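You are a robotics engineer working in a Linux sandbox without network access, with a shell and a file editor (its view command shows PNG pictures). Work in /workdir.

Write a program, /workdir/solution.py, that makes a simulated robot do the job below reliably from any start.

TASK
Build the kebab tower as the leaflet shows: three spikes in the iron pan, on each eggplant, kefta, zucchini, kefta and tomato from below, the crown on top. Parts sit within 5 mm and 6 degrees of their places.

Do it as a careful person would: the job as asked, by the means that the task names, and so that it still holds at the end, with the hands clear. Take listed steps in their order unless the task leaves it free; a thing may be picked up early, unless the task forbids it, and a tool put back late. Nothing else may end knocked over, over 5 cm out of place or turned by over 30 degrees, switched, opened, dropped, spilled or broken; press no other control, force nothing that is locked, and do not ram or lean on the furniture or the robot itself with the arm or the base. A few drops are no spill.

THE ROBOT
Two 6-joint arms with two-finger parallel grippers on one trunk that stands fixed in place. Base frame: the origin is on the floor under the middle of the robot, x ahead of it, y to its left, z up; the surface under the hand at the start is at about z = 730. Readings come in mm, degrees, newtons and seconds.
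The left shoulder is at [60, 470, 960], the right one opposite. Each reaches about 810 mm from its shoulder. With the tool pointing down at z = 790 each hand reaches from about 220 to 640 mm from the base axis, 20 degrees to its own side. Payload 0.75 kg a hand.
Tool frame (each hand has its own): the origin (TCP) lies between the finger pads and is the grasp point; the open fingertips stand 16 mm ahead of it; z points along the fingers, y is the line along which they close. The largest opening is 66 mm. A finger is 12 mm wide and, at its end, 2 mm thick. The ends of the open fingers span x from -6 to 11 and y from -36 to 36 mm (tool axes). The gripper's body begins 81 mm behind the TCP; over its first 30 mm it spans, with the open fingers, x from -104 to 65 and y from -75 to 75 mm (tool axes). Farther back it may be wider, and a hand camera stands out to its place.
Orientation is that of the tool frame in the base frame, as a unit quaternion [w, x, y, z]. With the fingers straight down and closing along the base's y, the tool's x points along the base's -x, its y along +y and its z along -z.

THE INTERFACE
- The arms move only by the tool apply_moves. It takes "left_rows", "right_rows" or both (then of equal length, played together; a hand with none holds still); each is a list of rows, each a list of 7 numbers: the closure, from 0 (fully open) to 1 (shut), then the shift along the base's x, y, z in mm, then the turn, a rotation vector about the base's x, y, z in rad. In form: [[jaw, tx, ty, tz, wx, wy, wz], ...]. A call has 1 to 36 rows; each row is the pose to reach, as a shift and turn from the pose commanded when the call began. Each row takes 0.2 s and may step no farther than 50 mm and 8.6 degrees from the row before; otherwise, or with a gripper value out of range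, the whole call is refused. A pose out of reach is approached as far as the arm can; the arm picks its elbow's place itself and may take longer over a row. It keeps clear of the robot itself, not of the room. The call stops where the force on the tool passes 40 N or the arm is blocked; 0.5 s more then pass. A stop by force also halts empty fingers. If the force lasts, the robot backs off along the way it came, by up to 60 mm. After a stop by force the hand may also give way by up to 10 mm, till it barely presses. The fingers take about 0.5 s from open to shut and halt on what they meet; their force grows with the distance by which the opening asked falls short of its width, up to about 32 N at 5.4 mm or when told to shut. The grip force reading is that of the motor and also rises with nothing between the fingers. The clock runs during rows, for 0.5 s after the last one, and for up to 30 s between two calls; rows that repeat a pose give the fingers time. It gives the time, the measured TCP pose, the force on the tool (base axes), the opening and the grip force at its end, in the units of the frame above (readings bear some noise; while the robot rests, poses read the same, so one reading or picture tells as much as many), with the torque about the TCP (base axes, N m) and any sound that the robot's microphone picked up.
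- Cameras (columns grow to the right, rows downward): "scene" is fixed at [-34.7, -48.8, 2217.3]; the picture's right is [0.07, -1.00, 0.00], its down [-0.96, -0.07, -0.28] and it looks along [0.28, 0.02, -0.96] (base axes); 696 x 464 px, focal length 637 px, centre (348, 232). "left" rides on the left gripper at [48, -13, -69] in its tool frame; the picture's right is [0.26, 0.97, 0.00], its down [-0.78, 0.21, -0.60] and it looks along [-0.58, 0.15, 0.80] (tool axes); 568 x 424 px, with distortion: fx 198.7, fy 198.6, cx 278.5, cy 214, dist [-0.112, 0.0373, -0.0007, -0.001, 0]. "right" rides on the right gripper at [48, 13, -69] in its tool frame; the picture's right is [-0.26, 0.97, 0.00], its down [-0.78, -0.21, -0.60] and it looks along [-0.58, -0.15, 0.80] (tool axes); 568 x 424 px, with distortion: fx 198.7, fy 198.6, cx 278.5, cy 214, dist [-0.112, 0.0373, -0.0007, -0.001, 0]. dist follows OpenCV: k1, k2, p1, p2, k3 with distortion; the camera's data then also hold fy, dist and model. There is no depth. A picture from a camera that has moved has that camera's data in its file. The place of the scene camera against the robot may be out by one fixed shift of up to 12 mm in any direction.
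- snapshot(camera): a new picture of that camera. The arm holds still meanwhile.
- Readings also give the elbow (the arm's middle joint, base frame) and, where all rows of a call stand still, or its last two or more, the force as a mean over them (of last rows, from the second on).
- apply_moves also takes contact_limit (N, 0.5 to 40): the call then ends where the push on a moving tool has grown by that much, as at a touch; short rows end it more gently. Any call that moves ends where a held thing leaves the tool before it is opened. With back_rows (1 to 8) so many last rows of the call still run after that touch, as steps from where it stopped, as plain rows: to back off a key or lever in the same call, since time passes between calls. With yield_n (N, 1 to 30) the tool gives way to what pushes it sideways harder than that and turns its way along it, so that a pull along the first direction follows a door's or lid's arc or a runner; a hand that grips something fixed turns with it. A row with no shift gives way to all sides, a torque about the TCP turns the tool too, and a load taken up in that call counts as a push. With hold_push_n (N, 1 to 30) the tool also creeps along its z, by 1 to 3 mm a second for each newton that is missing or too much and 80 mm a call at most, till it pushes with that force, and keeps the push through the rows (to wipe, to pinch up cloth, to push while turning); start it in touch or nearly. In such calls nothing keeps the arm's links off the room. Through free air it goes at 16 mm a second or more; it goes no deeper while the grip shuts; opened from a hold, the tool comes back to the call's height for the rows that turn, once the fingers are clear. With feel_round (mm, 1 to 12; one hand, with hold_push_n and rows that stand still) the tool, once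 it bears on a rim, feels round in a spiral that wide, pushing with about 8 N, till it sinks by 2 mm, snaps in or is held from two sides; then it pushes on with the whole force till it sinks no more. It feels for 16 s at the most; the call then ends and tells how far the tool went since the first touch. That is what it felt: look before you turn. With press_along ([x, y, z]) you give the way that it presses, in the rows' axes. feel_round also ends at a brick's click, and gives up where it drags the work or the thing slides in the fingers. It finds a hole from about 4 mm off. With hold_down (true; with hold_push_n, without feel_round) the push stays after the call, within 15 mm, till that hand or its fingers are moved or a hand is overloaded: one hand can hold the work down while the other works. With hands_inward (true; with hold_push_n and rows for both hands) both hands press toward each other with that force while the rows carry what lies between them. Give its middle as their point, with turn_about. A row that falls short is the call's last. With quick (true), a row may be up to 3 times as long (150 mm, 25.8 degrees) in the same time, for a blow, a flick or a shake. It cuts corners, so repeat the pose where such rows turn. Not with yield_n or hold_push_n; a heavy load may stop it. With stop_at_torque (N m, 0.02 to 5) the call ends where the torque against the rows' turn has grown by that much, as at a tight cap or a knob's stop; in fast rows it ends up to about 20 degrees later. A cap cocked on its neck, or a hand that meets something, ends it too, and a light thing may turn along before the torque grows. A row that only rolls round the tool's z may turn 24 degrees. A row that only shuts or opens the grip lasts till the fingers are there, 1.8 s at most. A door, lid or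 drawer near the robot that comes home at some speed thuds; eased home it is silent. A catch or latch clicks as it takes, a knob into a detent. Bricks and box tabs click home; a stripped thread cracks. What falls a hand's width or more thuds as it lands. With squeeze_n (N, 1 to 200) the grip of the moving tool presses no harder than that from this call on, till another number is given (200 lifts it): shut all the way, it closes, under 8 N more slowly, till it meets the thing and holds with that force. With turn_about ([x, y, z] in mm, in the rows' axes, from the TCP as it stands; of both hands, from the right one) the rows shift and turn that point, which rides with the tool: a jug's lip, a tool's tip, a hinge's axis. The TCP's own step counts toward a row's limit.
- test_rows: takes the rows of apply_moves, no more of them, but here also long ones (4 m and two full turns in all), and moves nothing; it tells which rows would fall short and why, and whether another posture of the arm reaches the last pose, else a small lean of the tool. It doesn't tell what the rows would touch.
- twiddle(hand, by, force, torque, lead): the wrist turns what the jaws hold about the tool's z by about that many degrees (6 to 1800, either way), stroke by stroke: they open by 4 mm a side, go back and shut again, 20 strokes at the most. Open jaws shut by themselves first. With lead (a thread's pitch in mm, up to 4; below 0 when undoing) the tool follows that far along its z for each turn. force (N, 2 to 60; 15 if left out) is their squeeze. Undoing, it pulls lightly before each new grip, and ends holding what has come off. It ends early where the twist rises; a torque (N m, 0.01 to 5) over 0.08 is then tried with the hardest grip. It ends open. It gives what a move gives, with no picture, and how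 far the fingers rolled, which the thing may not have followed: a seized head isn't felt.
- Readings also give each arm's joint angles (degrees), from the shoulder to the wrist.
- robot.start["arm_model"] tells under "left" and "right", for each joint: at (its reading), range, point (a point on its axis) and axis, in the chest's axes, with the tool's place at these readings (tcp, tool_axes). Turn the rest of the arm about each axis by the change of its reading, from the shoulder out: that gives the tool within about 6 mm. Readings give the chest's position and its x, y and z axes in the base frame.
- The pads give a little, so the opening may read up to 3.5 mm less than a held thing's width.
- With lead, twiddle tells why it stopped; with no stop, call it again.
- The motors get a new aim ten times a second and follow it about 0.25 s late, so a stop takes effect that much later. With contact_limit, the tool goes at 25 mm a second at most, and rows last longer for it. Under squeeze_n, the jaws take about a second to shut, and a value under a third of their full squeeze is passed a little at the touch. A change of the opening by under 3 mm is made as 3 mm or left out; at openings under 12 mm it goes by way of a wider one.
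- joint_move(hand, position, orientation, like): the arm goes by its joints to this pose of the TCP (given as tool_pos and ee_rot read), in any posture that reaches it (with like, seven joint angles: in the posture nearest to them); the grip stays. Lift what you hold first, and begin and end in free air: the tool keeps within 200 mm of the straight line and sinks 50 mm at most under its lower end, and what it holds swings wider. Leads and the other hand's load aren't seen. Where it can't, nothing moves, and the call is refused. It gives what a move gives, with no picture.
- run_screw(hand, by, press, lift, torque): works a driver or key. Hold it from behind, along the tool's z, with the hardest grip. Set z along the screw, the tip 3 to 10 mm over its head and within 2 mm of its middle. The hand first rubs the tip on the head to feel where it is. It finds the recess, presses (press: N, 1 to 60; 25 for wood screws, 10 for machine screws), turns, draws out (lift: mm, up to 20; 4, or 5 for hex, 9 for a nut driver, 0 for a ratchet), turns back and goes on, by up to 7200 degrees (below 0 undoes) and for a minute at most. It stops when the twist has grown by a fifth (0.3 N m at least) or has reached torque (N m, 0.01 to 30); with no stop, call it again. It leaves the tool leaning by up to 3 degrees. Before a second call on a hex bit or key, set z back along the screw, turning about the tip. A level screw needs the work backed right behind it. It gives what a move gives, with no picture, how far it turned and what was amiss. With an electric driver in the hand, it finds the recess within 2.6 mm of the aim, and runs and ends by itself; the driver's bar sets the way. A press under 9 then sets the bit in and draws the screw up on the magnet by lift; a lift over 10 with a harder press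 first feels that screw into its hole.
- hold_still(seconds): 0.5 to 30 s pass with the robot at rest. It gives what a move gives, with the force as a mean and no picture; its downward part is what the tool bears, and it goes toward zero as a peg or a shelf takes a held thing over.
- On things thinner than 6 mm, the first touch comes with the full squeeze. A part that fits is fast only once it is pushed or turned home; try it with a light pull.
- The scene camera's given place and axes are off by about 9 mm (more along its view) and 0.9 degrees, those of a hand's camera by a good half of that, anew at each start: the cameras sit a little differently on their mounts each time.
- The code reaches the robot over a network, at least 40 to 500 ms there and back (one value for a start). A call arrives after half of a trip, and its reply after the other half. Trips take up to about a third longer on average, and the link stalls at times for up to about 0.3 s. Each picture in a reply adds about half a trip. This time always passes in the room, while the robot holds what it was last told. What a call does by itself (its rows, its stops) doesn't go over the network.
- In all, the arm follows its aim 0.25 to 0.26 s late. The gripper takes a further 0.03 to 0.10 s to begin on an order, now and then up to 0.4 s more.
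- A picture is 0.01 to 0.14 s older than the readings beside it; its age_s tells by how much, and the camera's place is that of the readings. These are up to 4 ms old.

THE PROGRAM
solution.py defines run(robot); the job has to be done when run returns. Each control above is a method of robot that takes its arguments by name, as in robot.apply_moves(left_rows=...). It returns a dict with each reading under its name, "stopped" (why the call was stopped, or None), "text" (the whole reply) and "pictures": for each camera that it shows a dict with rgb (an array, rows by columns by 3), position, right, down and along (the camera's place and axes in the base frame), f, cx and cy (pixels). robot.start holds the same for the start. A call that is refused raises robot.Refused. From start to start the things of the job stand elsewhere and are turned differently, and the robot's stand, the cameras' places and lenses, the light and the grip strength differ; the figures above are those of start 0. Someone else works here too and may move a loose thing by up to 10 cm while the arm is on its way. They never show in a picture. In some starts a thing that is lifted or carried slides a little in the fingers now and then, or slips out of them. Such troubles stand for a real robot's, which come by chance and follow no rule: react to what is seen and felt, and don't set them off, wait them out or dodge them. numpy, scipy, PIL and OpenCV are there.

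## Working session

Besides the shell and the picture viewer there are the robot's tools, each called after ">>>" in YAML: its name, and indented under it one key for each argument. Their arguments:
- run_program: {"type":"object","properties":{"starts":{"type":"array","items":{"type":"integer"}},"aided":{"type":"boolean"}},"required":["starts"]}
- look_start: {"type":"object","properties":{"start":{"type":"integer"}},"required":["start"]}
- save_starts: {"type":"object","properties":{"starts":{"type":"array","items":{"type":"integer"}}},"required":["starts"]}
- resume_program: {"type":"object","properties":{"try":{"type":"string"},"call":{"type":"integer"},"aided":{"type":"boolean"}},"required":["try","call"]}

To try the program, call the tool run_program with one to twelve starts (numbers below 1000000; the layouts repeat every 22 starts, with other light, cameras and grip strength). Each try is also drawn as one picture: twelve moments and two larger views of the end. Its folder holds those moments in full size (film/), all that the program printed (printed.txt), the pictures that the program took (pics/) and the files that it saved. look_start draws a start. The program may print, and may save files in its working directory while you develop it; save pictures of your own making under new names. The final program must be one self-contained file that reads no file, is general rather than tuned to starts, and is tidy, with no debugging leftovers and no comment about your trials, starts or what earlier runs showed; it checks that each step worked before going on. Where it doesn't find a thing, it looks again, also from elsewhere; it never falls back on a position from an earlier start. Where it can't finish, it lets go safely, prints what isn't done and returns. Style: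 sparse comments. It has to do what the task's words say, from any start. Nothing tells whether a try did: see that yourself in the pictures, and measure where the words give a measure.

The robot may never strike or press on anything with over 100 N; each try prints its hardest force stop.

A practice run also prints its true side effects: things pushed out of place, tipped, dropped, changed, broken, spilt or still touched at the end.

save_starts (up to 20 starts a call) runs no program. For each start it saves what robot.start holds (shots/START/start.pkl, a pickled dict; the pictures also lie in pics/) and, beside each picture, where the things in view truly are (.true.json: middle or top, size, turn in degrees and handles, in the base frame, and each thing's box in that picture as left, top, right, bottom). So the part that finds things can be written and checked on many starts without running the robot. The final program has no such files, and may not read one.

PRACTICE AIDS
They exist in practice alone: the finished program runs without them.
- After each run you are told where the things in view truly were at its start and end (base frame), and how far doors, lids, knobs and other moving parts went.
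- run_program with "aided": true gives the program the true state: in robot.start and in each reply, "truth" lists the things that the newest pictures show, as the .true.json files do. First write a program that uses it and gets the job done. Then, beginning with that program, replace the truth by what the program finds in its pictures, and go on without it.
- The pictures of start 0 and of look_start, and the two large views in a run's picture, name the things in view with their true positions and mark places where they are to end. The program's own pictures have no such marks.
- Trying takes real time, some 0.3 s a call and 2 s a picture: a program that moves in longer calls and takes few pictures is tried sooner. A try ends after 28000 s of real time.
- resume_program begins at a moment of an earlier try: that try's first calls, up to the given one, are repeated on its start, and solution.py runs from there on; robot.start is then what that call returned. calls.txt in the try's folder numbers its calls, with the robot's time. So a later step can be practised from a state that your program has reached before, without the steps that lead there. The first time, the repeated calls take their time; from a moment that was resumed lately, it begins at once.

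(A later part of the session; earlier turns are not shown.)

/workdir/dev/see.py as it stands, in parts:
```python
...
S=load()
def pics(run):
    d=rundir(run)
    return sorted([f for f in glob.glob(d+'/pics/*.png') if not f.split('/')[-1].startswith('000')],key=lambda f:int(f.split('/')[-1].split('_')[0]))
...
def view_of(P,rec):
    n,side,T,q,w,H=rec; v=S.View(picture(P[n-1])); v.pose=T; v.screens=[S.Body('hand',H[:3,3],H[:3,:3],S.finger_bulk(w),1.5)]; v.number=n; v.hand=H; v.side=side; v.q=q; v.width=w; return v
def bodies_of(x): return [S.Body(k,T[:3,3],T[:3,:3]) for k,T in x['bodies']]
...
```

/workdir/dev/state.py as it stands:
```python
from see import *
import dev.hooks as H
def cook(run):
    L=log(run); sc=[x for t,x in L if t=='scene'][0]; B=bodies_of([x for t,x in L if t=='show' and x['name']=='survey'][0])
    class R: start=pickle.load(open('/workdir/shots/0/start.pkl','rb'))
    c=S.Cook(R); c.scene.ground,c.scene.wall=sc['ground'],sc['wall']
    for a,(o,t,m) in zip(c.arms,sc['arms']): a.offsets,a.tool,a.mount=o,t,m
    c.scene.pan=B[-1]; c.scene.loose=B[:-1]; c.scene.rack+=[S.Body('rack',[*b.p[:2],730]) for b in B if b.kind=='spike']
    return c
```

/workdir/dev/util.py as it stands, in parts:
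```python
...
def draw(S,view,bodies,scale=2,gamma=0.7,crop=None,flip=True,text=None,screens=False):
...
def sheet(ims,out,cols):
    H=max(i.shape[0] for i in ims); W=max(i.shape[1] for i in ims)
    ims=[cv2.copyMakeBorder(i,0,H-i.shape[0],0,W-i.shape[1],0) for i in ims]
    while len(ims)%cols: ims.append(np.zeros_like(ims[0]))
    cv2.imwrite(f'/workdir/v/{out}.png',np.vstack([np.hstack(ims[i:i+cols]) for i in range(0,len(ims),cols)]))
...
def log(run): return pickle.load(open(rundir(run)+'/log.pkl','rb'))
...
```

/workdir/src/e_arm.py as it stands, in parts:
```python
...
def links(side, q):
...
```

View /workdir/v/a.png

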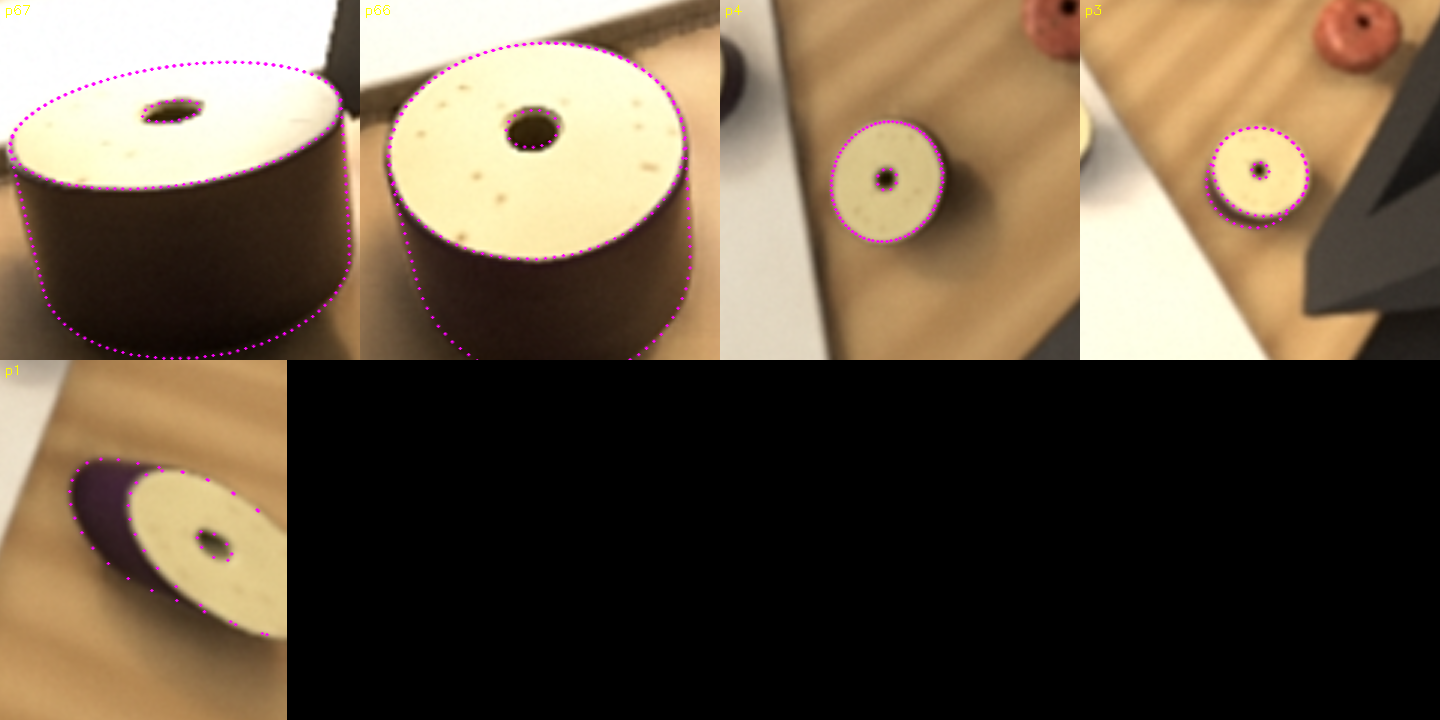

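View /workdir/v/b.png

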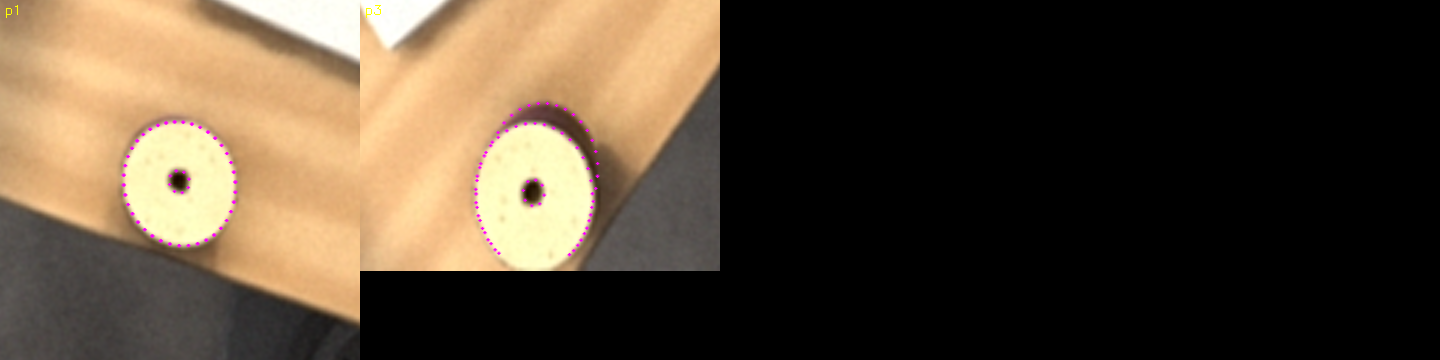

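```bash
cd /workdir && grep -B42 -A3 "tomato does not go in" runs/017_start13/notes.txt | grep -v stages | cut -c1-210; echo ----; grep -B40 -A3 "tomato does not go in" runs/017_start23/notes.txt | grep -v stages| cut -c1-210
```

```text
[c431 p192 94s]   in hand 0 [3.52 0.32 9.62] [ 0.01  0.02 -0.12] lean 1.44 score 0.97 width 36.0
[c431 p192 94s]   measure side shift [ 2.17 -1.23  2.57] base moved [ 0.8  -1.14  0.01] lean 1.71 1.07 scores [0.99 0.92 0.61 0.88]
[c431 p192 94s]   miss [-2.61  0.84 52.91] above 59.5 force [-2.1, 2.6, -1.0]
[c434 p194 94s]   in hand 0 [3.49 0.38 9.66] [-0.07  0.06  0.09] lean 2.29 score 0.97 width 36.0
[c434 p194 94s]   measure side shift [ 3.56 -2.74  2.21] base moved [-0.44 -0.63 -0.05] lean 2.27 0.8 scores [0.99 0.87 0.57 0.81]
[c434 p194 94s]   miss [-0.32  0.03 36.97] above 59.5 force [9.0, -6.8, -0.7]
[c437 p196 94s]   in hand 0 [3.64 0.34 9.43] [ 0.16 -0.04 -0.25] lean 1.9 score 0.97 width 36.0
[c437 p196 94s]   measure side shift [ 3.14 -1.95  3.35] base moved [ 1.04  0.46 -0.  ] lean 1.95 0.7 scores [0.99 0.83 0.7  0.84]
[c437 p196 94s]   miss [-0.75  1.01 45.41] above 59.5 force [5.5, -4.2, 1.1]
[c438 p196 94s] STOPPED left None 25.85 ["left joints allow a turn about the tool's z of: [160.0, -190.0]"]
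[c441 p196 94s] TROUBLE the left arm stopped short (None)
[c442 p196 94s]   approach cost 27.61 height 15.9 heading -45.35 [-40.71  55.21  39.59  -5.88  52.03   1.18]
[c446 p198 95s]   in hand 0 [3.76 0.24 8.8 ] [ 0.1  -0.08 -0.61] lean 5.12 score 0.97 width 36.0
[c446 p198 95s]   measure side shift [1.74 0.5  5.71] base moved [-0.03  1.35  0.24] lean 5.76 0.51 scores [1.   0.93 0.67 0.92]
[c446 p198 95s]   miss [ 0.64 -2.03 83.77] above 59.5 force [4.8, -4.0, 1.4]
[c449 p200 95s]   in hand 0 [4.06 0.12 8.41] [ 0.33 -0.15 -0.43] lean 2.15 score 0.92 width 36.0
[c449 p200 95s]   measure side shift [ 2.83 -1.82  1.39] base moved [ 1.14 -1.46 -0.07] lean 2.63 0.72 scores [0.98 1.   0.67 0.92]
[c449 p200 95s]   miss [-8.12  9.18 50.6 ] above 59.5 force [-6.6, 5.4, 0.4]
[c452 p202 95s]   in hand 0 [3.7  0.28 9.11] [-0.33  0.16  0.63] lean 0.59 score 0.96 width 36.0
[c452 p202 95s]   measure side shift [ 4.83 -2.9   3.04] base moved [ 1.42 -1.1   0.01] lean 0.79 0.89 scores [0.96 1.   0.   0.93]
[c452 p202 95s]   miss [-17.65  18.68  47.89] above 59.5 force [-4.2, 3.9, 0.1]
[c455 p204 95s]   in hand 0 [3.67 0.33 9.18] [-0.04  0.03  0.09] lean 1.49 score 0.97 width 36.0
[c455 p204 95s]   measure side shift [ 4.8  -2.9   3.05] base moved [0.34 0.89 0.09] lean 1.6 0.95 scores [0.99 1.   0.   0.89]
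[c455 p204 95s]   miss [-24.83  21.84  40.82] above 59.5 force [2.2, -2.6, 1.4]
[c458 p206 95s]   in hand 0 [3.69 0.33 9.12] [ 0.    0.   -0.02] lean 1.46 score 0.95 width 36.0
[c458 p206 96s]   measure side shift [ 4.54 -2.98  2.08] base moved [-0.2   0.34  0.05] lean 1.58 0.92 scores [0.96 1.   0.   0.91]
[c458 p206 96s]   miss [-24.35  23.79  46.  ] above 59.5 force [-6.3, 5.8, -0.7]
[c461 p208 96s]   in hand 0 [3.7  0.37 9.11] [-0.    0.04  0.01] lean 1.4 score 0.94 width 36.0
[c461 p208 96s]   measure side shift [ 5.54 -3.55  2.9 ] base moved [ 0.52 -1.52  0.  ] lean 1.46 0.99 scores [0.96 1.   0.   0.86]
[c461 p208 96s]   miss [-23.81  24.74  46.53] above 59.5 force [-3.4, 4.0, 0.6]
[c464 p210 96s]   in hand 0 [3.7  0.34 9.11] [-0.02 -0.01  0.04] lean 1.54 score 0.94 width 36.0
[c464 p210 96s]   measure side shift [ 5.27 -3.66  1.92] base moved [-1.26 -0.66  0.01] lean 1.51 0.92 scores [0.96 1.   0.   0.85]
[c464 p210 96s]   miss [-23.9   24.78  44.45] above 59.5 force [-4.9, 4.0, -0.7]
[c466 p210 96s] TROUBLE the tomato does not go in
[c467 p210 96s]   approach cost 5.18 height 0.0 heading 2.94 [-49.17  30.52 113.01  37.59  27.74 -84.65]
[c469 p211 96s]   in hand 0 [3.64 0.27 9.05] [-0.07 -0.06 -0.04] lean 2.36 score 0.91 width 36.0
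----
[c527 p236 180s]   measure side shift [-1.49 -0.9  -1.57] base moved [-0.47  0.2  -0.02] lean 0.43 1.16 scores [0.8  0.9  0.84 0.63]
[c527 p236 180s]   miss [ 0.13  0.63 65.43] above 83.5 force [1.2, 1.0, 2.5]
[c528 p236 180s]   lowered 49.15 short -0.18
[c532 p238 180s]   PLACED kefta True [0. 0. 0.] 1.16 [0.91 0.6 ]
[c532 p238 181s] FETCH tomato 0 [616.02 -68.53 744.38] costs [13.39 14.32 12.71 11.18 11.51 11.45 11.76 12.69 11.56]
[c532 p238 181s]   pick right heading 39.88 tilt 40.0 rise 0.68
[c534 p239 181s]   confirm tomato [ 0.03 -0.54 -0.5 ] lean 1.15 score 1.0
[c536 p240 181s]   confirm tomato [-0.05 -0.06 -0.18] lean 2.4 score 0.99
[c538 p240 181s]   gripped 37.0 of 37.4 miss [3.9  0.01 1.17] 2.8
[c540 p241 181s]   in hand 0 [-0.68 -0.34  6.84] [ 0.04 -0.34 -0.3 ] lean 1.59 score 0.91 width 37.0
[c540 p241 181s]   approach cost 5.64 height 15.9 heading 60.47 [ 43.72  49.35  54.71  15.82  39.63 -21.15]
[c544 p243 182s]   in hand 0 [-1.47 -0.38  8.05] [-0.79 -0.04  1.21] lean 5.71 score 0.91 width 37.0
[c544 p243 182s]   measure side shift [ 0.06  0.07 -0.03] base moved [ 0.84  1.38 -0.1 ] lean 6.17 0.97 scores [0.91 1.   0.79 0.61]
[c544 p243 182s]   miss [-0.22 -1.55 67.26] above 59.5 force [-1.5, -1.3, 1.5]
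[c547 p245 182s]   in hand 0 [-2.24 -0.24  9.44] [-0.72  0.15  1.31] lean 2.48 score 0.83 width 37.0
[c547 p245 182s]   measure side shift [ 0.58  0.79 -0.13] base moved [-0.1   0.25 -0.08] lean 2.55 1.27 scores [0.83 1.   0.82 0.74]
[c547 p245 182s]   miss [ 0.59 -0.39 53.96] above 59.5 force [4.3, 2.4, 1.5]
[c550 p247 182s]   in hand 0 [-1.88 -0.18  8.89] [ 0.35  0.08 -0.55] lean 1.93 score 0.83 width 37.0
[c550 p247 182s]   measure side shift [0.95 0.63 0.82] base moved [ 0.71  0.76 -0.01] lean 2.15 1.54 scores [0.82 0.92 0.85 0.71]
[c550 p247 182s]   miss [-4.88 -5.14 51.63] above 59.5 force [3.6, 3.7, 2.1]
[c553 p249 182s]   in hand 0 [-0.07 -0.61  5.76] [ 1.79 -0.43 -3.07] lean 5.97 score 0.86 width 36.5
[c553 p249 182s]   measure side shift [ 0.39 -0.19  0.91] base moved [-2.46 -2.5  -0.03] lean 7.09 1.71 scores [0.88 1.   0.84 0.74]
[c553 p249 182s]   miss [-6.01 -7.15 58.91] above 59.5 force [-0.6, -0.6, 2.4]
[c556 p251 183s]   in hand 0 [-0.44 -0.68  5.88] [-0.42 -0.03  0.13] lean 5.01 score 0.83 width 36.5
[c556 p251 183s]   measure side shift [ 0.02 -0.05  0.04] base moved [-0.64  0.63  0.07] lean 4.8 1.72 scores [0.84 1.   0.   0.74]
[c556 p251 183s]   miss [-25.1  -31.19  30.98] above 59.5 force [-0.7, -1.3, -1.6]
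[c559 p253 183s]   in hand 0 [-0.03 -0.66  5.76] [ 0.39  0.06 -0.07] lean 0.99 score 0.81 width 36.5
[c559 p253 183s]   measure side shift [ 0.39 -0.17  0.93] base moved [-3.25  2.14  0.03] lean 0.97 1.8 scores [0.82 1.   0.   0.7 ]
[c559 p253 183s]   miss [-20.   -27.42  40.63] above 59.5 force [3.9, 4.0, 1.2]
[c562 p255 183s]   in hand 0 [-0.2  -0.73  5.78] [-0.19 -0.07  0.06] lean 3.26 score 0.81 width 36.5
[c562 p255 183s]   measure side shift [1.   0.71 0.73] base moved [ 0.05  0.07 -0.02] lean 2.86 1.93 scores [0.83 1.   0.   0.61]
[c562 p255 183s]   miss [-29.05 -30.01  44.66] above 59.5 force [-2.6, -2.3, 0.1]
[c564 p255 183s] TROUBLE the tomato does not go in
[c565 p255 183s]   approach cost 5.51 height 0.0 heading 69.74 [ 40.41  31.06 112.07  25.03  21.23 -50.42]
[c567 p256 183s]   in hand 0 [-1.06 -0.56  6.34] [-0.83  0.18  0.49] lean 2.77 score 0.92 width 36.2
```

```bash
cd /workdir/dev; cat > t34.py <<'EOF'
from state import *
run=sys.argv[1]; a,b=int(sys.argv[2]),int(sys.argv[3])
for t,x in log(run):
    if t=='play' and a<=x['call']<=b:
        T=lambda q:S.links(x['side'],q)[0][:3,3]
        tx=[l for l in x['text'].splitlines() if not l.startswith(('left_','right_','chest')) or l.startswith(x['side']+'_force')]
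        print(x['call'],x['side'],x['load'],'goal',np.degrees(x['goal']).round(1),'q-goal',np.degrees(x['q']-x['goal']).round(1),'dp',(T(x['q'])-T(x['goal'])).round(1),' | '.join(tx)[:300].replace("joints allow a turn about the tool's z of",''))
EOF
python3 t34.py 017_start13 415 470; echo; python3 t34.py 017_start23 535 570; sed -n '425,445p' ../runs/017_start13/calls.txt | cut -c1-200
```

```text
416 left None goal [ -27.4   29.5  128.4   33.9   50.3 -155.5] q-goal [ 0.1 -0.3  0.3 -0.1 -0.2  0.1] dp [-0.8  0.3  0.8] time: 814.7 | left_force: [0.4, -1.3, 2.4] | left : [330.0, -20.0]
418 left tomato goal [ -27.3   20.6  129.4   30.5   56.6 -149.6] q-goal [ 0.1  0.   0.1 -0.   0.1  0.2] dp [-1.2  1.2 -0.3] time: 819.5 | left_force: [2.5, -1.4, -4.6] | left : [320.0, -20.0]
420 right None goal [ 17.9 -11.6 118.1   1.5  71.7   1.9] q-goal [ 0.1  0.4 -0.2 -0.1 -0.1 -0. ] dp [ 1.4  0.7 -0.9] time: 824.1 | right_force: [5.5, 1.8, 1.0] | right : [170.0, -170.0]
421 left tomato goal [-31.8  20.4  88.9  11.   72.2 -78. ] q-goal [-0.1  0.5 -0.7 -0.1  0.2 -0.1] dp [ 1.6 -2.4 -0.6] time: 829.6 | left_force: [-5.5, 4.4, -1.0] | left : [250.0, -90.0]
422 left tomato goal [-39.3  53.3  31.3 -12.   61.4  16. ] q-goal [ 0.   1.1 -2.1  0.2  0.8 -0.5] dp [ 2.3 -0.9 -0.3] time: 834.8 | left_force: [3.8, -2.7, 1.9] | left : [160.0, -190.0]
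423 right None goal [ 38.1  20.   84.2  17.7  36.2 -22.9] q-goal [-0.1  0.3 -0.4  0.3  0.2 -0.1] dp [1.1 0.9 0.1] time: 839.0 | right_force: [-5.7, -3.9, 0.2] | right : [200.0, -150.0]
426 left tomato goal [-38.5  56.7  25.4 -13.2  65.7  15.6] q-goal [-0.1  0.6 -0.3  0.1  0.5 -0.1] dp [-1.5 -0.3 -5.4] time: 841.4 | left_force: [2.9, -3.5, 0.7] | left : [160.0, -190.0]
429 left tomato goal [-38.5  59.5  19.6 -13.   69.4  15. ] q-goal [-0.1 -0.5  2.  -0.1 -1.   0.1] dp [-1.4 -0.1 -6.6] time: 844.1 | left_force: [-2.1, 2.6, -1.0] | left : [160.0, -190.0]
432 left tomato goal [-38.5  59.5  19.7 -13.3  69.   15.1] q-goal [-0.1  1.7  0.4 -0.1 -0.3  0. ] dp [ -1.4  -0.9 -22.5] time: 846.5 | left_force: [9.0, -6.8, -0.7] | left : [160.0, -190.0]
435 left tomato goal [-38.6  59.1  20.4 -13.   68.9  15.1] q-goal [ 0.   1.8 -1.2  0.1  0.6 -0.2] dp [  0.5   0.4 -14.2] time: 849.2 | left_force: [5.5, -4.2, 1.1] | left : [160.0, -190.0]
438 left tomato goal [-38.5  58.5  21.7 -13.4  67.8  15.2] q-goal [ 0.   1.8  0.7 -0.1 -0.7  0.3] dp [ -0.1   0.1 -25.9] time: 851.8 | left_force: [11.7, -8.6, -0.8] | left : [160.0, -190.0]
441 left tomato goal [-38.5  62.7  10.8 -13.1  76.3  13.9] q-goal [-0.  -5.   9.5 -0.1 -4.4  0.7] dp [-1.7  1.7  2.7] time: 856.0 | left_force: [9.3, -7.5, -0.9] | left : [160.0, -190.0]
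443 left tomato goal [-40.7  56.3  24.6  -5.6  65.9   0.6] q-goal [ 0.  -0.7 -1.4 -0.   0.9 -0.2] dp [ 0.4  0.2 16. ] time: 859.4 | left_force: [4.8, -4.0, 1.4] | left : [170.0, -170.0]
444 right None goal [ 34.9  22.3  80.5  25.   40.5 -35.4] q-goal [-0.1  0.   0.1  0.1 -0.1 -0. ] dp [ 0.7 -0.8 -0.5] time: 861.2 | right_force: [-5.6, -4.5, -1.0] | right : [210.0, -140.0]
447 left tomato goal [-41.4  63.5  10.8  -3.1  76.8   0.2] q-goal [ 0.2 -3.5  8.  -0.2 -3.9  0.3] dp [-0.3  2.5 -6.8] time: 864.1 | left_force: [-6.6, 5.4, 0.4] | left : [170.0, -170.0]
450 left tomato goal [-41.4  63.4  10.8  -2.7  80.6   0.6] q-goal [ 0.2 -2.3  5.4 -0.1 -2.7  0.3] dp [ 0.6  1.8 -4.4] time: 866.8 | left_force: [-4.2, 3.9, 0.1] | left : [170.0, -170.0]
453 left tomato goal [-41.3  63.3  10.8  -3.3  82.6   0.8] q-goal [ 0.  -2.7  7.   0.  -3.5  0. ] dp [-0.8  1.2 -9.3] time: 869.4 | left_force: [2.2, -2.6, 1.4] | left : [170.0, -170.0]
456 left tomato goal [-41.2  63.3  10.8  -3.1  82.8   0.9] q-goal [ 0.1 -3.3  7.4  0.  -3.4  0.1] dp [-0.9  2.4 -4.2] time: 872.1 | left_force: [-6.3, 5.8, -0.7] | left : [170.0, -170.0]
459 left tomato goal [-41.3  63.2  10.8  -2.9  82.7   1. ] q-goal [ 0.1 -2.5  5.8  0.1 -2.8  0.1] dp [-0.1  1.7 -3.9] time: 874.8 | left_force: [-3.4, 4.0, 0.6] | left : [170.0, -170.0]
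462 left tomato goal [-41.4  63.3  10.8  -2.6  82.7   1. ] q-goal [ 0.1 -2.6  6.  -0.3 -2.6  0.4] dp [-1.3  1.7 -5.5] time: 877.5 | left_force: [-4.9, 4.0, -0.7] | left : [170.0, -170.0]
466 left tomato goal [-41.3  59.8  10.8  -2.8  86.8   1.3] q-goal [ 0.1 -2.9  4.9  0.  -2.3  0.4] dp [-0.2  1.3  4.9] time: 881.4 | left_force: [2.8, -2.9, -2.1] | left : [170.0, -170.0]
468 left tomato goal [-49.2  23.4 112.7  30.2  33.6 -76. ] q-goal [-0.1  0.1 -0.3 -0.1  0.4  0.1] dp [ 0.5 -0.6  0.7] time: 888.6 | left_force: [1.1, -1.6, 1.8] | left : [250.0, -100.0]
470 left tomato goal [-48.5  27.4 114.5  35.2  26.8 -82.4] q-goal [-0.1  0.2 -0.4 -0.6  0.4  0.5] dp [-0.  -1.3 -0.2] time: 890.4 | left_force: [0.3, -1.0, 2.7] | left : [250.0, -90.0]

535 right None goal [36.5 60.4 58.1 -2.8 20.3  6.3] q-goal [-0.1 -0.4  0.4  0.9 -0.  -1.1] dp [-0.2 -0.9  1.9] time: 1296.7 | right_force: [-8.0, -5.1, 3.0] | right : [170.0, -180.0]
537 right None goal [36.  62.8 53.7  1.2 25.3  3.2] q-goal [ 0.  -0.3  0.4 -0.1 -0.2  0.1] dp [-0.5 -0.1  1. ] time: 1299.5 | right_force: [1.5, 0.8, 1.5] | right : [170.0, -180.0]
539 right tomato goal [36.1 57.6 55.4  1.  29.3  3.4] q-goal [-0.  -0.6  1.   0.1 -0.3 -0.1] dp [-1.7 -1.4  0.5] time: 1304.8 | right_force: [7.0, 5.6, -4.1] | right : [170.0, -180.0]
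541 right tomato goal [ 43.7  46.2  47.5  13.2  49.6 -17.5] q-goal [-0.1 -0.  -0.2 -0.4  0.5  0.2] dp [ 0.5 -1.7  0.1] time: 1310.0 | right_force: [-1.5, -1.3, 1.5] | right : [190.0, -150.0]
542 left None goal [-41.2  17.4  80.6  -5.5  53.3   4.8] q-goal [-0.  -0.4  0.3  0.2 -0.4 -0.4] dp [0.  0.3 1.9] time: 1312.3 | left_force: [-5.4, 5.3, -1.1] | left : [170.0, -180.0]
545 right tomato goal [ 44.1  56.2  27.2   9.6  66.8 -13. ] q-goal [-0.1  0.4 -0.1 -0.1  0.2 -0.1] dp [ 0.7 -1.6 -4.9] time: 1316.3 | right_force: [4.3, 2.4, 1.5] | right : [180.0, -160.0]
548 right tomato goal [ 44.6  63.7  11.1   7.1  78.1 -11.1] q-goal [-0.1 -2.   5.2  0.1 -2.8 -0.2] dp [ 0.1 -0.7 -6.9] time: 1320.0 | right_force: [3.6, 3.7, 2.1] | right : [180.0, -160.0]
551 right tomato goal [ 45.   63.7  11.1   5.6  79.3 -10.8] q-goal [-0.1 -1.8  3.4  0.1 -1.6 -0.3] dp [ 0.2 -1.1  0.4] time: 1323.6 | right_force: [-0.6, -0.6, 2.4] | right : [180.0, -160.0]
554 right tomato goal [ 45.9  63.5  11.1   2.6  87.2 -10.3] q-goal [-0.2 -2.3  7.6  0.  -3.6 -0.2] dp [ -0.7  -3.5 -17.5] time: 1327.2 | right_force: [-0.7, -1.3, -1.6] | right : [180.0, -160.0]
557 right tomato goal [ 45.7  63.6  11.1   3.7  85.8 -10.1] q-goal [-0.1 -2.3  6.2 -0.1 -2.7 -0.1] dp [-1.  -2.8 -9.3] time: 1330.8 | right_force: [3.9, 4.0, 1.2] | right : [180.0, -160.0]
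560 right tomato goal [46.2 63.5 11.1  3.2 88.3 -9.4] q-goal [ 0.  -1.6  3.5  0.  -1.5 -0.1] dp [-1.1 -0.7 -2.6] time: 1334.4 | right_force: [-2.6, -2.3, 0.1] | right : [180.0, -160.0]
564 right tomato goal [46.2 61.3 11.1  3.2 90.9 -9.4] q-goal [-0.  -2.5  5.1 -0.1 -2.4 -0.3] dp [-0.6 -1.  -0.2] time: 1339.1 | right_force: [-0.2, 0.7, -3.7] | right : [180.0, -160.0]
566 right tomato goal [ 40.4  24.1 111.8  19.2  28.  -44. ] q-goal [-0.2  0.1 -0.3  0.3  0.2 -0.5] dp [1.6 0.5 0.6] time: 1346.8 | right_force: [0.3, 1.1, 3.3] | right : [220.0, -130.0]
568 right tomato goal [ 41.5  28.6 111.6  15.5  23.8 -40.9] q-goal [-0.2 -0.1 -0.  -0.1  0.3  0.1] dp [ 0.9 -1.4  0.6] time: 1349.2 | right_force: [-2.7, -3.2, 2.4] | right : [210.0, -130.0]
569 right tomato goal [ 41.6  30.8 111.6  16.8  21.7 -42. ] q-goal [-0.   0.1  0.2  0.2  0.2 -0.4] dp [-1.5 -1.2 -1.5] time: 1351.4 | right_force: [-1.7, -1.2, 3.9] | right : [220.0, -130.0]
425 839.2 s snapshot
426 841.4 s apply_moves
427 841.5 s snapshot
428 841.7 s snapshot
429 844.1 s apply_moves
430 844.2 s snapshot
431 844.3 s snapshot
432 846.5 s apply_moves
433 846.6 s snapshot
434 846.8 s snapshot
435 849.2 s apply_moves
436 849.3 s snapshot
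437 849.4 s snapshot
438 851.8 s apply_moves
439 853.4 s apply_moves
440 854.3 s joint_move
441 856.0 s apply_moves
442 857.6 s apply_moves
443 859.4 s apply_moves
444 861.2 s apply_moves
445 861.3 s snapshot
```

```bash
cd /workdir/dev; grep -B12 -A4 "spike is not seen" ../runs/017_start13/notes.txt | grep -v stages | cut -c1-200;  grep -h "PLACED spike" ../runs/017*/notes.txt ../runs/015*/notes.txt | cut -c1-120; python3 see.py 017_start13 p33,p34,p35,p36 70 3 4
```

```text
[c70 p30 28s]   measure side shift [-0.02 -3.44  5.7 ] base moved [-0.71  0.08  1.52] lean 0.12 0.56 scores [0.85 0.6  0.72 0.78]
[c70 p30 28s]   miss [ 1.23  1.19 81.54] above 27.0 force [-6.0, -6.9, 0.3]
[c73 p32 28s]   in hand 0 [53.73 -0.06 78.76] [0.17 0.03 0.22] lean 0.26 score 0.78 width 5.0
[c73 p32 28s]   measure side shift [-2.74 -5.29  4.89] base moved [-0.43  0.13  0.18] lean 0.71 0.48 scores [0.83 0.75 0.76 0.74]
[c73 p32 28s]   miss [-0.21  1.   25.91] above 27.0 force [1.3, 0.1, 0.7]
[c76 p34 28s]   in hand 0 [54.32  0.6  79.33] [0.21 0.58 0.39] lean 0.55 score 0.81 width 5.0
[c76 p34 28s]   measure side shift [-1.   -3.93  4.95] base moved [-0.08 -0.44  0.18] lean 0.78 0.72 scores [0.79 0.67 0.73 0.72]
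[c76 p34 28s]   miss [0.37 0.68 9.02] above 27.0 force [0.2, 0.7, 2.1]
[c77 p34 28s]   lowered 9.05 short -0.1
[c81 p36 29s]   PLACED spike False [ 3.66  2.94 -6.05] 1.26 [0.79 0.73]
[c81 p36 29s] TROUBLE the spike is not seen in its place
[c113 p50 32s]   PLACED spike True [ 3.03  0.65 -3.99] 0.73 [0.73 0.79 0.74]
[c113 p50 39s] found kefta [ 409.11 -274.35  750.96] lean 0.44 score 1.0
[c113 p50 39s] found kefta [ 344.66 -406.24  743.65] lean 1.13 score 0.99
[c113 p50 39s] found eggplant [268.05 110.23 742.01] lean 3.14 score 0.97
[c57 p25 26s]   PLACED spike True [ 0.39  2.55 -2.36] 0.71 [0.68 0.68]
[c81 p36 29s]   PLACED spike False [ 3.66  2.94 -6.05] 1.26 [0.79 0.73]
[c113 p50 32s]   PLACED spike True [ 3.03  0.65 -3.99] 0.73 [0.73 0.79 0.74]
[c136 p61 41s]   PLACED spike True [ 0.74  0.57 -0.99] 0.27 [0.81 0.5 ]
[c57 p25 28s]   PLACED spike True [ 1.6   1.88 -4.03] 0.17 [0.78 0.61]
[c80 p36 31s]   PLACED spike True [ 1.1   0.33 -2.07] 0.09 [0.88 0.71]
[c103 p47 33s]   PLACED spike True [ 1.39  0.45 -3.25] 0.26 [0.82 0.71]
[c72 p30 30s]   PLACED spike True [ 0.89  1.62 -4.55] 0.4 [0.85 0.74]
[c95 p41 32s]   PLACED spike True [-0.01  0.66 -2.49] 0.66 [0.8 0.8]
[c118 p52 35s]   PLACED spike True [ 1.88  0.8  -3.65] 0.49 [0.81 0.66]
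[c60 p27 27s]   PLACED spike True [ 1.33  2.42 -4.66] 0.4 [0.81 0.6 ]
[c87 p40 30s]   PLACED spike True [ 2.19  2.54 -5.58] 0.43 [0.88 0.74]
[c110 p51 32s]   PLACED spike True [ 2.    0.47 -4.96] 0.6 [0.88 0.7 ]
[c124 p55 55s]   PLACED spike True [ 2.28  2.19 -5.1 ] 1.05 [0.86 0.68]
[c151 p68 58s]   PLACED spike True [0.96 0.73 0.04] 0.46 [0.77 0.61]
[c174 p79 60s]   PLACED spike True [ 0.88  0.07 -2.92] 0.63 [0.76 0.69]
[c57 p25 27s]   PLACED spike True [ 1.79  2.8  -4.37] 0.22 [0.82 0.75]
[c81 p36 29s]   PLACED spike True [2.56 2.26 0.66] 0.08 [0.62 0.75]
[c104 p47 31s]   PLACED spike True [ 1.01  0.88 -4.36] 0.36 [0.77 0.7 ]
[c57 p25 27s]   PLACED spike True [-1.6   0.31  1.71] 0.37 [0.87 0.84]
[c84 p38 30s]   PLACED spike True [-0.96  0.48 -1.82] 0.75 [0.86 0.65]
[c107 p49 32s]   PLACED spike True [ 0.64  0.46 -0.44] 0.6 [0.89 0.62]
[c60 p27 28s]   PLACED spike True [-1.41  1.41 -3.74] 0.68 [0.94 0.72]
[c84 p38 30s]   PLACED spike True [ 2.38  1.8  -4.9 ] 0.19 [0.69 0.77]
[c107 p49 33s]   PLACED spike True [ 0.5   1.78 -4.79] 0.49 [0.88 0.78]
[c57 p25 27s]   PLACED spike [ 2.23  1.51 -7.09] 0.94 [0.85 0.74] ['eggplant', 'eggplant']
[c81 p36 29s]   PLACED spike [ 1.38  1.13 -3.18] 0.66 [0.87 0.75] ['eggplant', 'eggplant']
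[c104 p47 31s]   PLACED spike [ 1.42  0.51 -4.46] 0.82 [0.76 0.74] ['eggplant', 'eggplant']
[c60 p27 31s]   PLACED spike [ 0.43  1.88 -4.11] 0.45 [0.85 0.65] ['eggplant', 'eggplant']
[c84 p38 34s]   PLACED spike [-1.19 -1.05  2.24] 0.39 [0.84 0.75] ['eggplant', 'eggplant']
[c107 p49 36s]   PLACED spike [ 0.42  0.78 -1.89] 0.32 [0.85 0.81] ['eggplant', 'eggplant']
[c60 p27 29s]   PLACED spike [1.07 0.96 2.12] 0.3 [0.28 0.11] ['eggplant', 'eggplant']
[c92 p41 41s]   PLACED spike [-2.74  2.76 -6.3 ] 0.74 [0.28 0.27 0.27] ['eggplant', 'eggplant', 'eggplant']
[c118 p54 44s]   PLACED spike [ 2.4   2.28 -2.65] 0.48 [0.67 0.71] ['eggplant', 'eggplant']
[c152 p69 56s]   PLACED spike [-0.77 -0.34 -0.21] 0.24 [0.08 0.08 0.13] ['eggplant', 'eggplant', 'eggplant']
[c175 p80 58s]   PLACED spike [ 4.82  1.93 -6.86] 1.13 [0.46 0.81] ['eggplant', 'eggplant']
[c241 p109 84s]   PLACED spike [ 0.33 -0.27 -2.63] 0.76 [0.36 0.12 0.12] ['eggplant', 'eggplant', 'eggplant']
[c273 p123 95s]   PLACED spike [-0.66  1.1   0.31] 0.39 [0.32 0.13 0.15] ['eggplant', 'eggplant', 'eggplant']
[c57 p25 30s]   PLACED spike [ 0.32  1.77 -3.42] 0.69 [0.77 0.59] ['eggplant', 'eggplant']
[c81 p36 32s]   PLACED spike [ 3.06  1.89 -5.47] 0.38 [0.85 0.78] ['eggplant', 'eggplant']
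[c107 p49 34s]   PLACED spike [ 1.97  0.96 -2.75] 0.22 [0.78 0.67] ['eggplant', 'eggplant']
[c122 p49 55s]   PLACED spike [ 0.29  1.01 -3.17] 0.14 [0.87 0.8 ] ['eggplant', 'eggplant']
[c145 p60 57s]   PLACED spike [ 0.06 -1.6  -0.86] 0.19 [0.81 0.7 ] ['eggplant', 'eggplant']
[c168 p71 59s]   PLACED spike [ 1.66  0.4  -2.14] 0.16 [0.82 0.7 ] ['eggplant', 'eggplant']
[c60 p27 28s]   PLACED spike [ 1.44  2.22 -1.15] 0.27 [0.84 0.78] ['eggplant', 'eggplant']
[c83 p38 30s]   PLACED spike [ 0.54 -0.08 -2.35] 0.35 [0.86 0.83] ['eggplant', 'eggplant']
[c109 p51 32s]   PLACED spike [ 1.5   1.05 -1.38] 0.26 [0.85 0.83] ['eggplant', 'eggplant']
[c57 p25 29s]   PLACED spike [ 1.95  0.92 -2.61] 0.18 [0.79 0.84] ['eggplant', 'eggplant']
[c80 p36 30s]   PLACED spike [ 0.79  1.4  -2.73] 0.52 [0.89 0.68] ['eggplant', 'eggplant']
[c103 p47 32s]   PLACED spike [ 0.43  0.62 -2.17] 0.42 [0.85 0.78] ['eggplant', 'eggplant']
[c104 p44 46s]   PLACED spike [0.16 1.48 0.16] 0.39 [0.82 0.57] ['eggplant', 'eggplant']
[c127 p55 48s]   PLACED spike [ 0.52  1.   -1.88] 0.66 [0.76 0.79] ['eggplant', 'eggplant']
[c150 p66 51s]   PLACED spike [ 1.24  1.2  -4.62] 0.23 [0.79 0.73] ['eggplant', 'eggplant']
```

View /workdir/v/a.png

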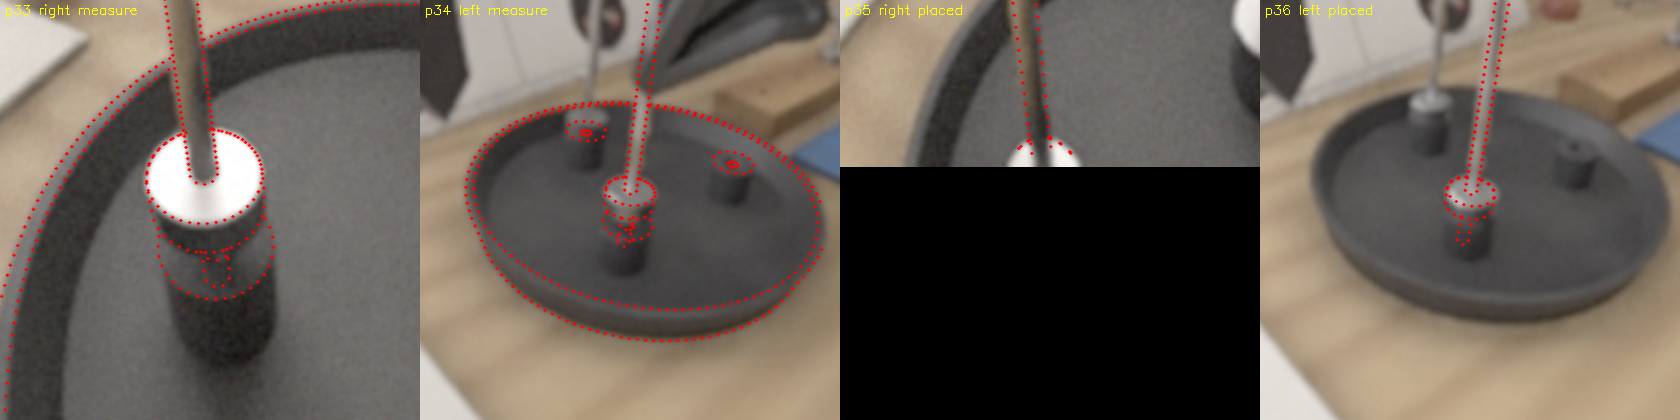

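```bash
cd /workdir/dev; grep -B12 -A4 "thud" ../runs/017_start25/notes.txt | grep -v stages | cut -c1-200; grep -h thud ../runs/01[3-7]*/notes.txt | wc -l;  grep -B9 -A12 "NOT ENTERED" ../runs/017_start25/notes.txt | grep -v stages | cut -c1-200; grep -B4 -A3 "does not suit" ../runs/017_start22/notes.txt | cut -c1-200; grep  "PLACED crown" ../runs/017*/notes.txt | cut -c1-150
cat > t35.py <<'EOF'
# last side picture of each run: the crown on the tower
from see import *
ims=[]
for run in sorted(d.split('/')[-1] for p in sys.argv[1:] for d in glob.glob(f'/workdir/runs/{p}*')):
    P=pics(run); x=[x for t,x in log(run) if t=='show' and x['name']=='placed'][-1]; B=bodies_of(x)
    v=view_of(P,x['views'][1]); ims.append(draw(S,v,[],2,.6,crop=(B[0].p-[0,0,50],105),text=run))
sheet(ims,'a',4)
EOF
python3 t35.py 017
```

```text
[c125 p56 38s]   in hand 0 [4.21 0.49 8.75] [ 0.04  0.01 -0.05] lean 0.75 score 0.89 width 45.8
[c125 p56 38s]   measure side shift [ 0.8  -0.85  0.79] base moved [ 0.36 -0.31  0.25] lean 0.69 0.69 scores [0.91 1.   0.58 0.79]
[c125 p56 38s]   miss [  0.71   2.43 146.28] above 149.5 force [0.0, -0.1, 2.2]
[c128 p58 38s]   in hand 0 [4.15 0.39 8.83] [-0.06 -0.1   0.08] lean 0.81 score 0.85 width 45.8
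[c128 p58 39s]   measure side shift [ 0.82 -0.83  0.8 ] base moved [-0.22 -0.23  0.2 ] lean 0.77 0.5 scores [0.87 0.97 0.63 0.84]
[c128 p58 39s]   miss [  1.5    1.6  148.18] above 149.5 force [0.3, 0.0, 1.2]
[c131 p60 39s]   in hand 0 [4.11 0.17 8.93] [-0.05 -0.25  0.11] lean 0.71 score 0.89 width 45.8
[c131 p60 39s]   measure side shift [ 0.71 -1.2   0.73] base moved [ 0.39 -0.12 -0.02] lean 0.45 0.28 scores [0.93 0.88 0.59 0.8 ]
[c131 p60 39s]   miss [  1.07   0.46 131.99] above 149.5 force [2.3, -1.8, 2.9]
[c132 p60 39s]   lowered 42.71 short -0.02
[c133 p60 39s] SOUND ['heard: thud']
[c136 p62 39s]   PLACED eggplant True [0. 0. 0.] 0.28 [0.   0.85]
[c136 p62 39s] FETCH eggplant 0 [506.58 320.03 752.54] costs [15.2  15.19 18.36 12.64]
[c136 p62 39s]   pick left heading 48.24 tilt 35.0 rise 0.0
[c138 p63 40s]   confirm eggplant [-1.77  0.07  1.21] lean 0.47 score 0.9
8
[c451 p204 69s]   miss [ 0.08 -1.19 71.7 ] above 59.5 force [5.6, 5.3, 0.1]
[c454 p206 69s]   in hand 0 [ 0.79 -0.23  9.14] [-0.   -0.11  0.09] lean 1.39 score 0.89 width 35.8
[c454 p206 69s]   measure side shift [ 1.87  1.91 -1.37] base moved [-0.58 -0.23  0.03] lean 1.41 0.58 scores [0.9  0.92 0.58 0.81]
[c454 p206 69s]   miss [ 0.01 -0.25 59.4 ] above 59.5 force [0.6, 1.1, 2.4]
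[c457 p208 69s]   in hand 0 [ 1.02 -0.38  8.39] [ 0.14 -0.09 -0.61] lean 0.78 score 0.91 width 35.8
[c457 p208 69s]   measure side shift [ 1.39  1.21 -0.21] base moved [-1.14 -1.3  -0.07] lean 1.29 0.72 scores [0.91 1.   0.72 0.79]
[c457 p208 69s]   miss [-0.08  1.46 48.47] above 59.5 force [9.3, 9.0, 1.1]
[c457 p208 69s]   NOT ENTERED
[c461 p210 69s]   in hand 0 [ 1.24 -0.3   8.29] [0.15 0.09 0.06] lean 0.38 score 0.89 width 35.8
[c461 p210 69s]   measure side shift [1.72 1.15 0.68] base moved [-0.21  0.43 -0.02] lean 0.64 0.87 scores [0.93 1.   0.64 0.89]
[c461 p210 69s]   miss [-1.1   0.11 58.87] above 59.5 force [0.8, 0.8, 2.2]
[c464 p212 70s]   in hand 0 [ 1.03 -0.23  8.11] [-0.27  0.09 -0.08] lean 2.7 score 0.86 width 35.8
[c464 p212 70s]   measure side shift [0.91 0.49 0.93] base moved [-0.6  -0.13 -0.08] lean 3.19 1.17 scores [0.89 1.   0.73 0.78]
[c464 p212 70s]   miss [-0.64 -1.62 45.24] above 59.5 force [10.5, 10.1, -0.3]
[c465 p212 70s]   lowered 29.42 short -0.31
[c469 p214 70s]   PLACED tomato True [0. 0. 0.] 1.17 [0.56 0.22]
[c469 p214 70s] FETCH crown 3 [ 716.49 -351.66  732.56] costs [7.51]
[c469 p214 70s]   pick right heading 35.85 tilt 40.0 rise 0.0
[c130 p60 35s]   PLACED eggplant True [0. 0. 0.] 0.25 [0.  0.4]
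[c130 p60 35s] FETCH eggplant 1 [303.25 395.35 744.46] costs [16.   37.39 13.76 48.58]
[c130 p60 35s]   pick left heading 73.46 tilt 20.0 rise 2.73
[c133 p61 36s]   confirm eggplant [-0.04  1.17  2.03] lean 13.3 score 0.94
[c133 p61 36s] TROUBLE this grip does not suit the eggplant as it lies
[c133 p61 37s] FETCH eggplant 1 [303.21 396.53 746.49] costs [16.   53.61 13.76 90.96]
[c133 p61 40s] RELAY 0 [303.21 396.53 746.49] [380. 100. 741.] 51.66
[c133 p61 40s]   pick left heading -4.82 tilt 10.0 rise 0.0
../runs/017_start13/notes.txt:[c603 p272 125s]   PLACED crown True [ 1.81  0.67 -1.8 ] 0.27 [0.75 0.18]
../runs/017_start16/notes.txt:[c438 p193 103s]   PLACED crown True [-0.07  0.24 -2.89] 0.14 [0.86 0.22]
../runs/017_start19/notes.txt:[c458 p200 100s]   PLACED crown True [ 0.09  1.63 -1.51] 0.44 [0.8  0.24]
../runs/017_start22/notes.txt:[c487 p219 115s]   PLACED crown True [-1.39  1.25 -1.12] 0.43 [0.68 0.51]
../runs/017_start23/notes.txt:[c692 p311 206s]   PLACED crown True [ 0.54 -1.7  -1.31] 0.16 [0.77 0.57]
../runs/017_start24/notes.txt:[c482 p209 99s]   PLACED crown True [ 0.51 -0.45 -2.25] 0.08 [0.77 0.48]
../runs/017_start25/notes.txt:[c492 p225 72s]   PLACED crown True [-1.17  0.18 -0.88] 0.19 [0.78 0.43]
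../runs/017_start26/notes.txt:[c472 p211 97s]   PLACED crown True [ 1.52  0.97 -2.33] 0.52 [0.77 0.3 ]
```

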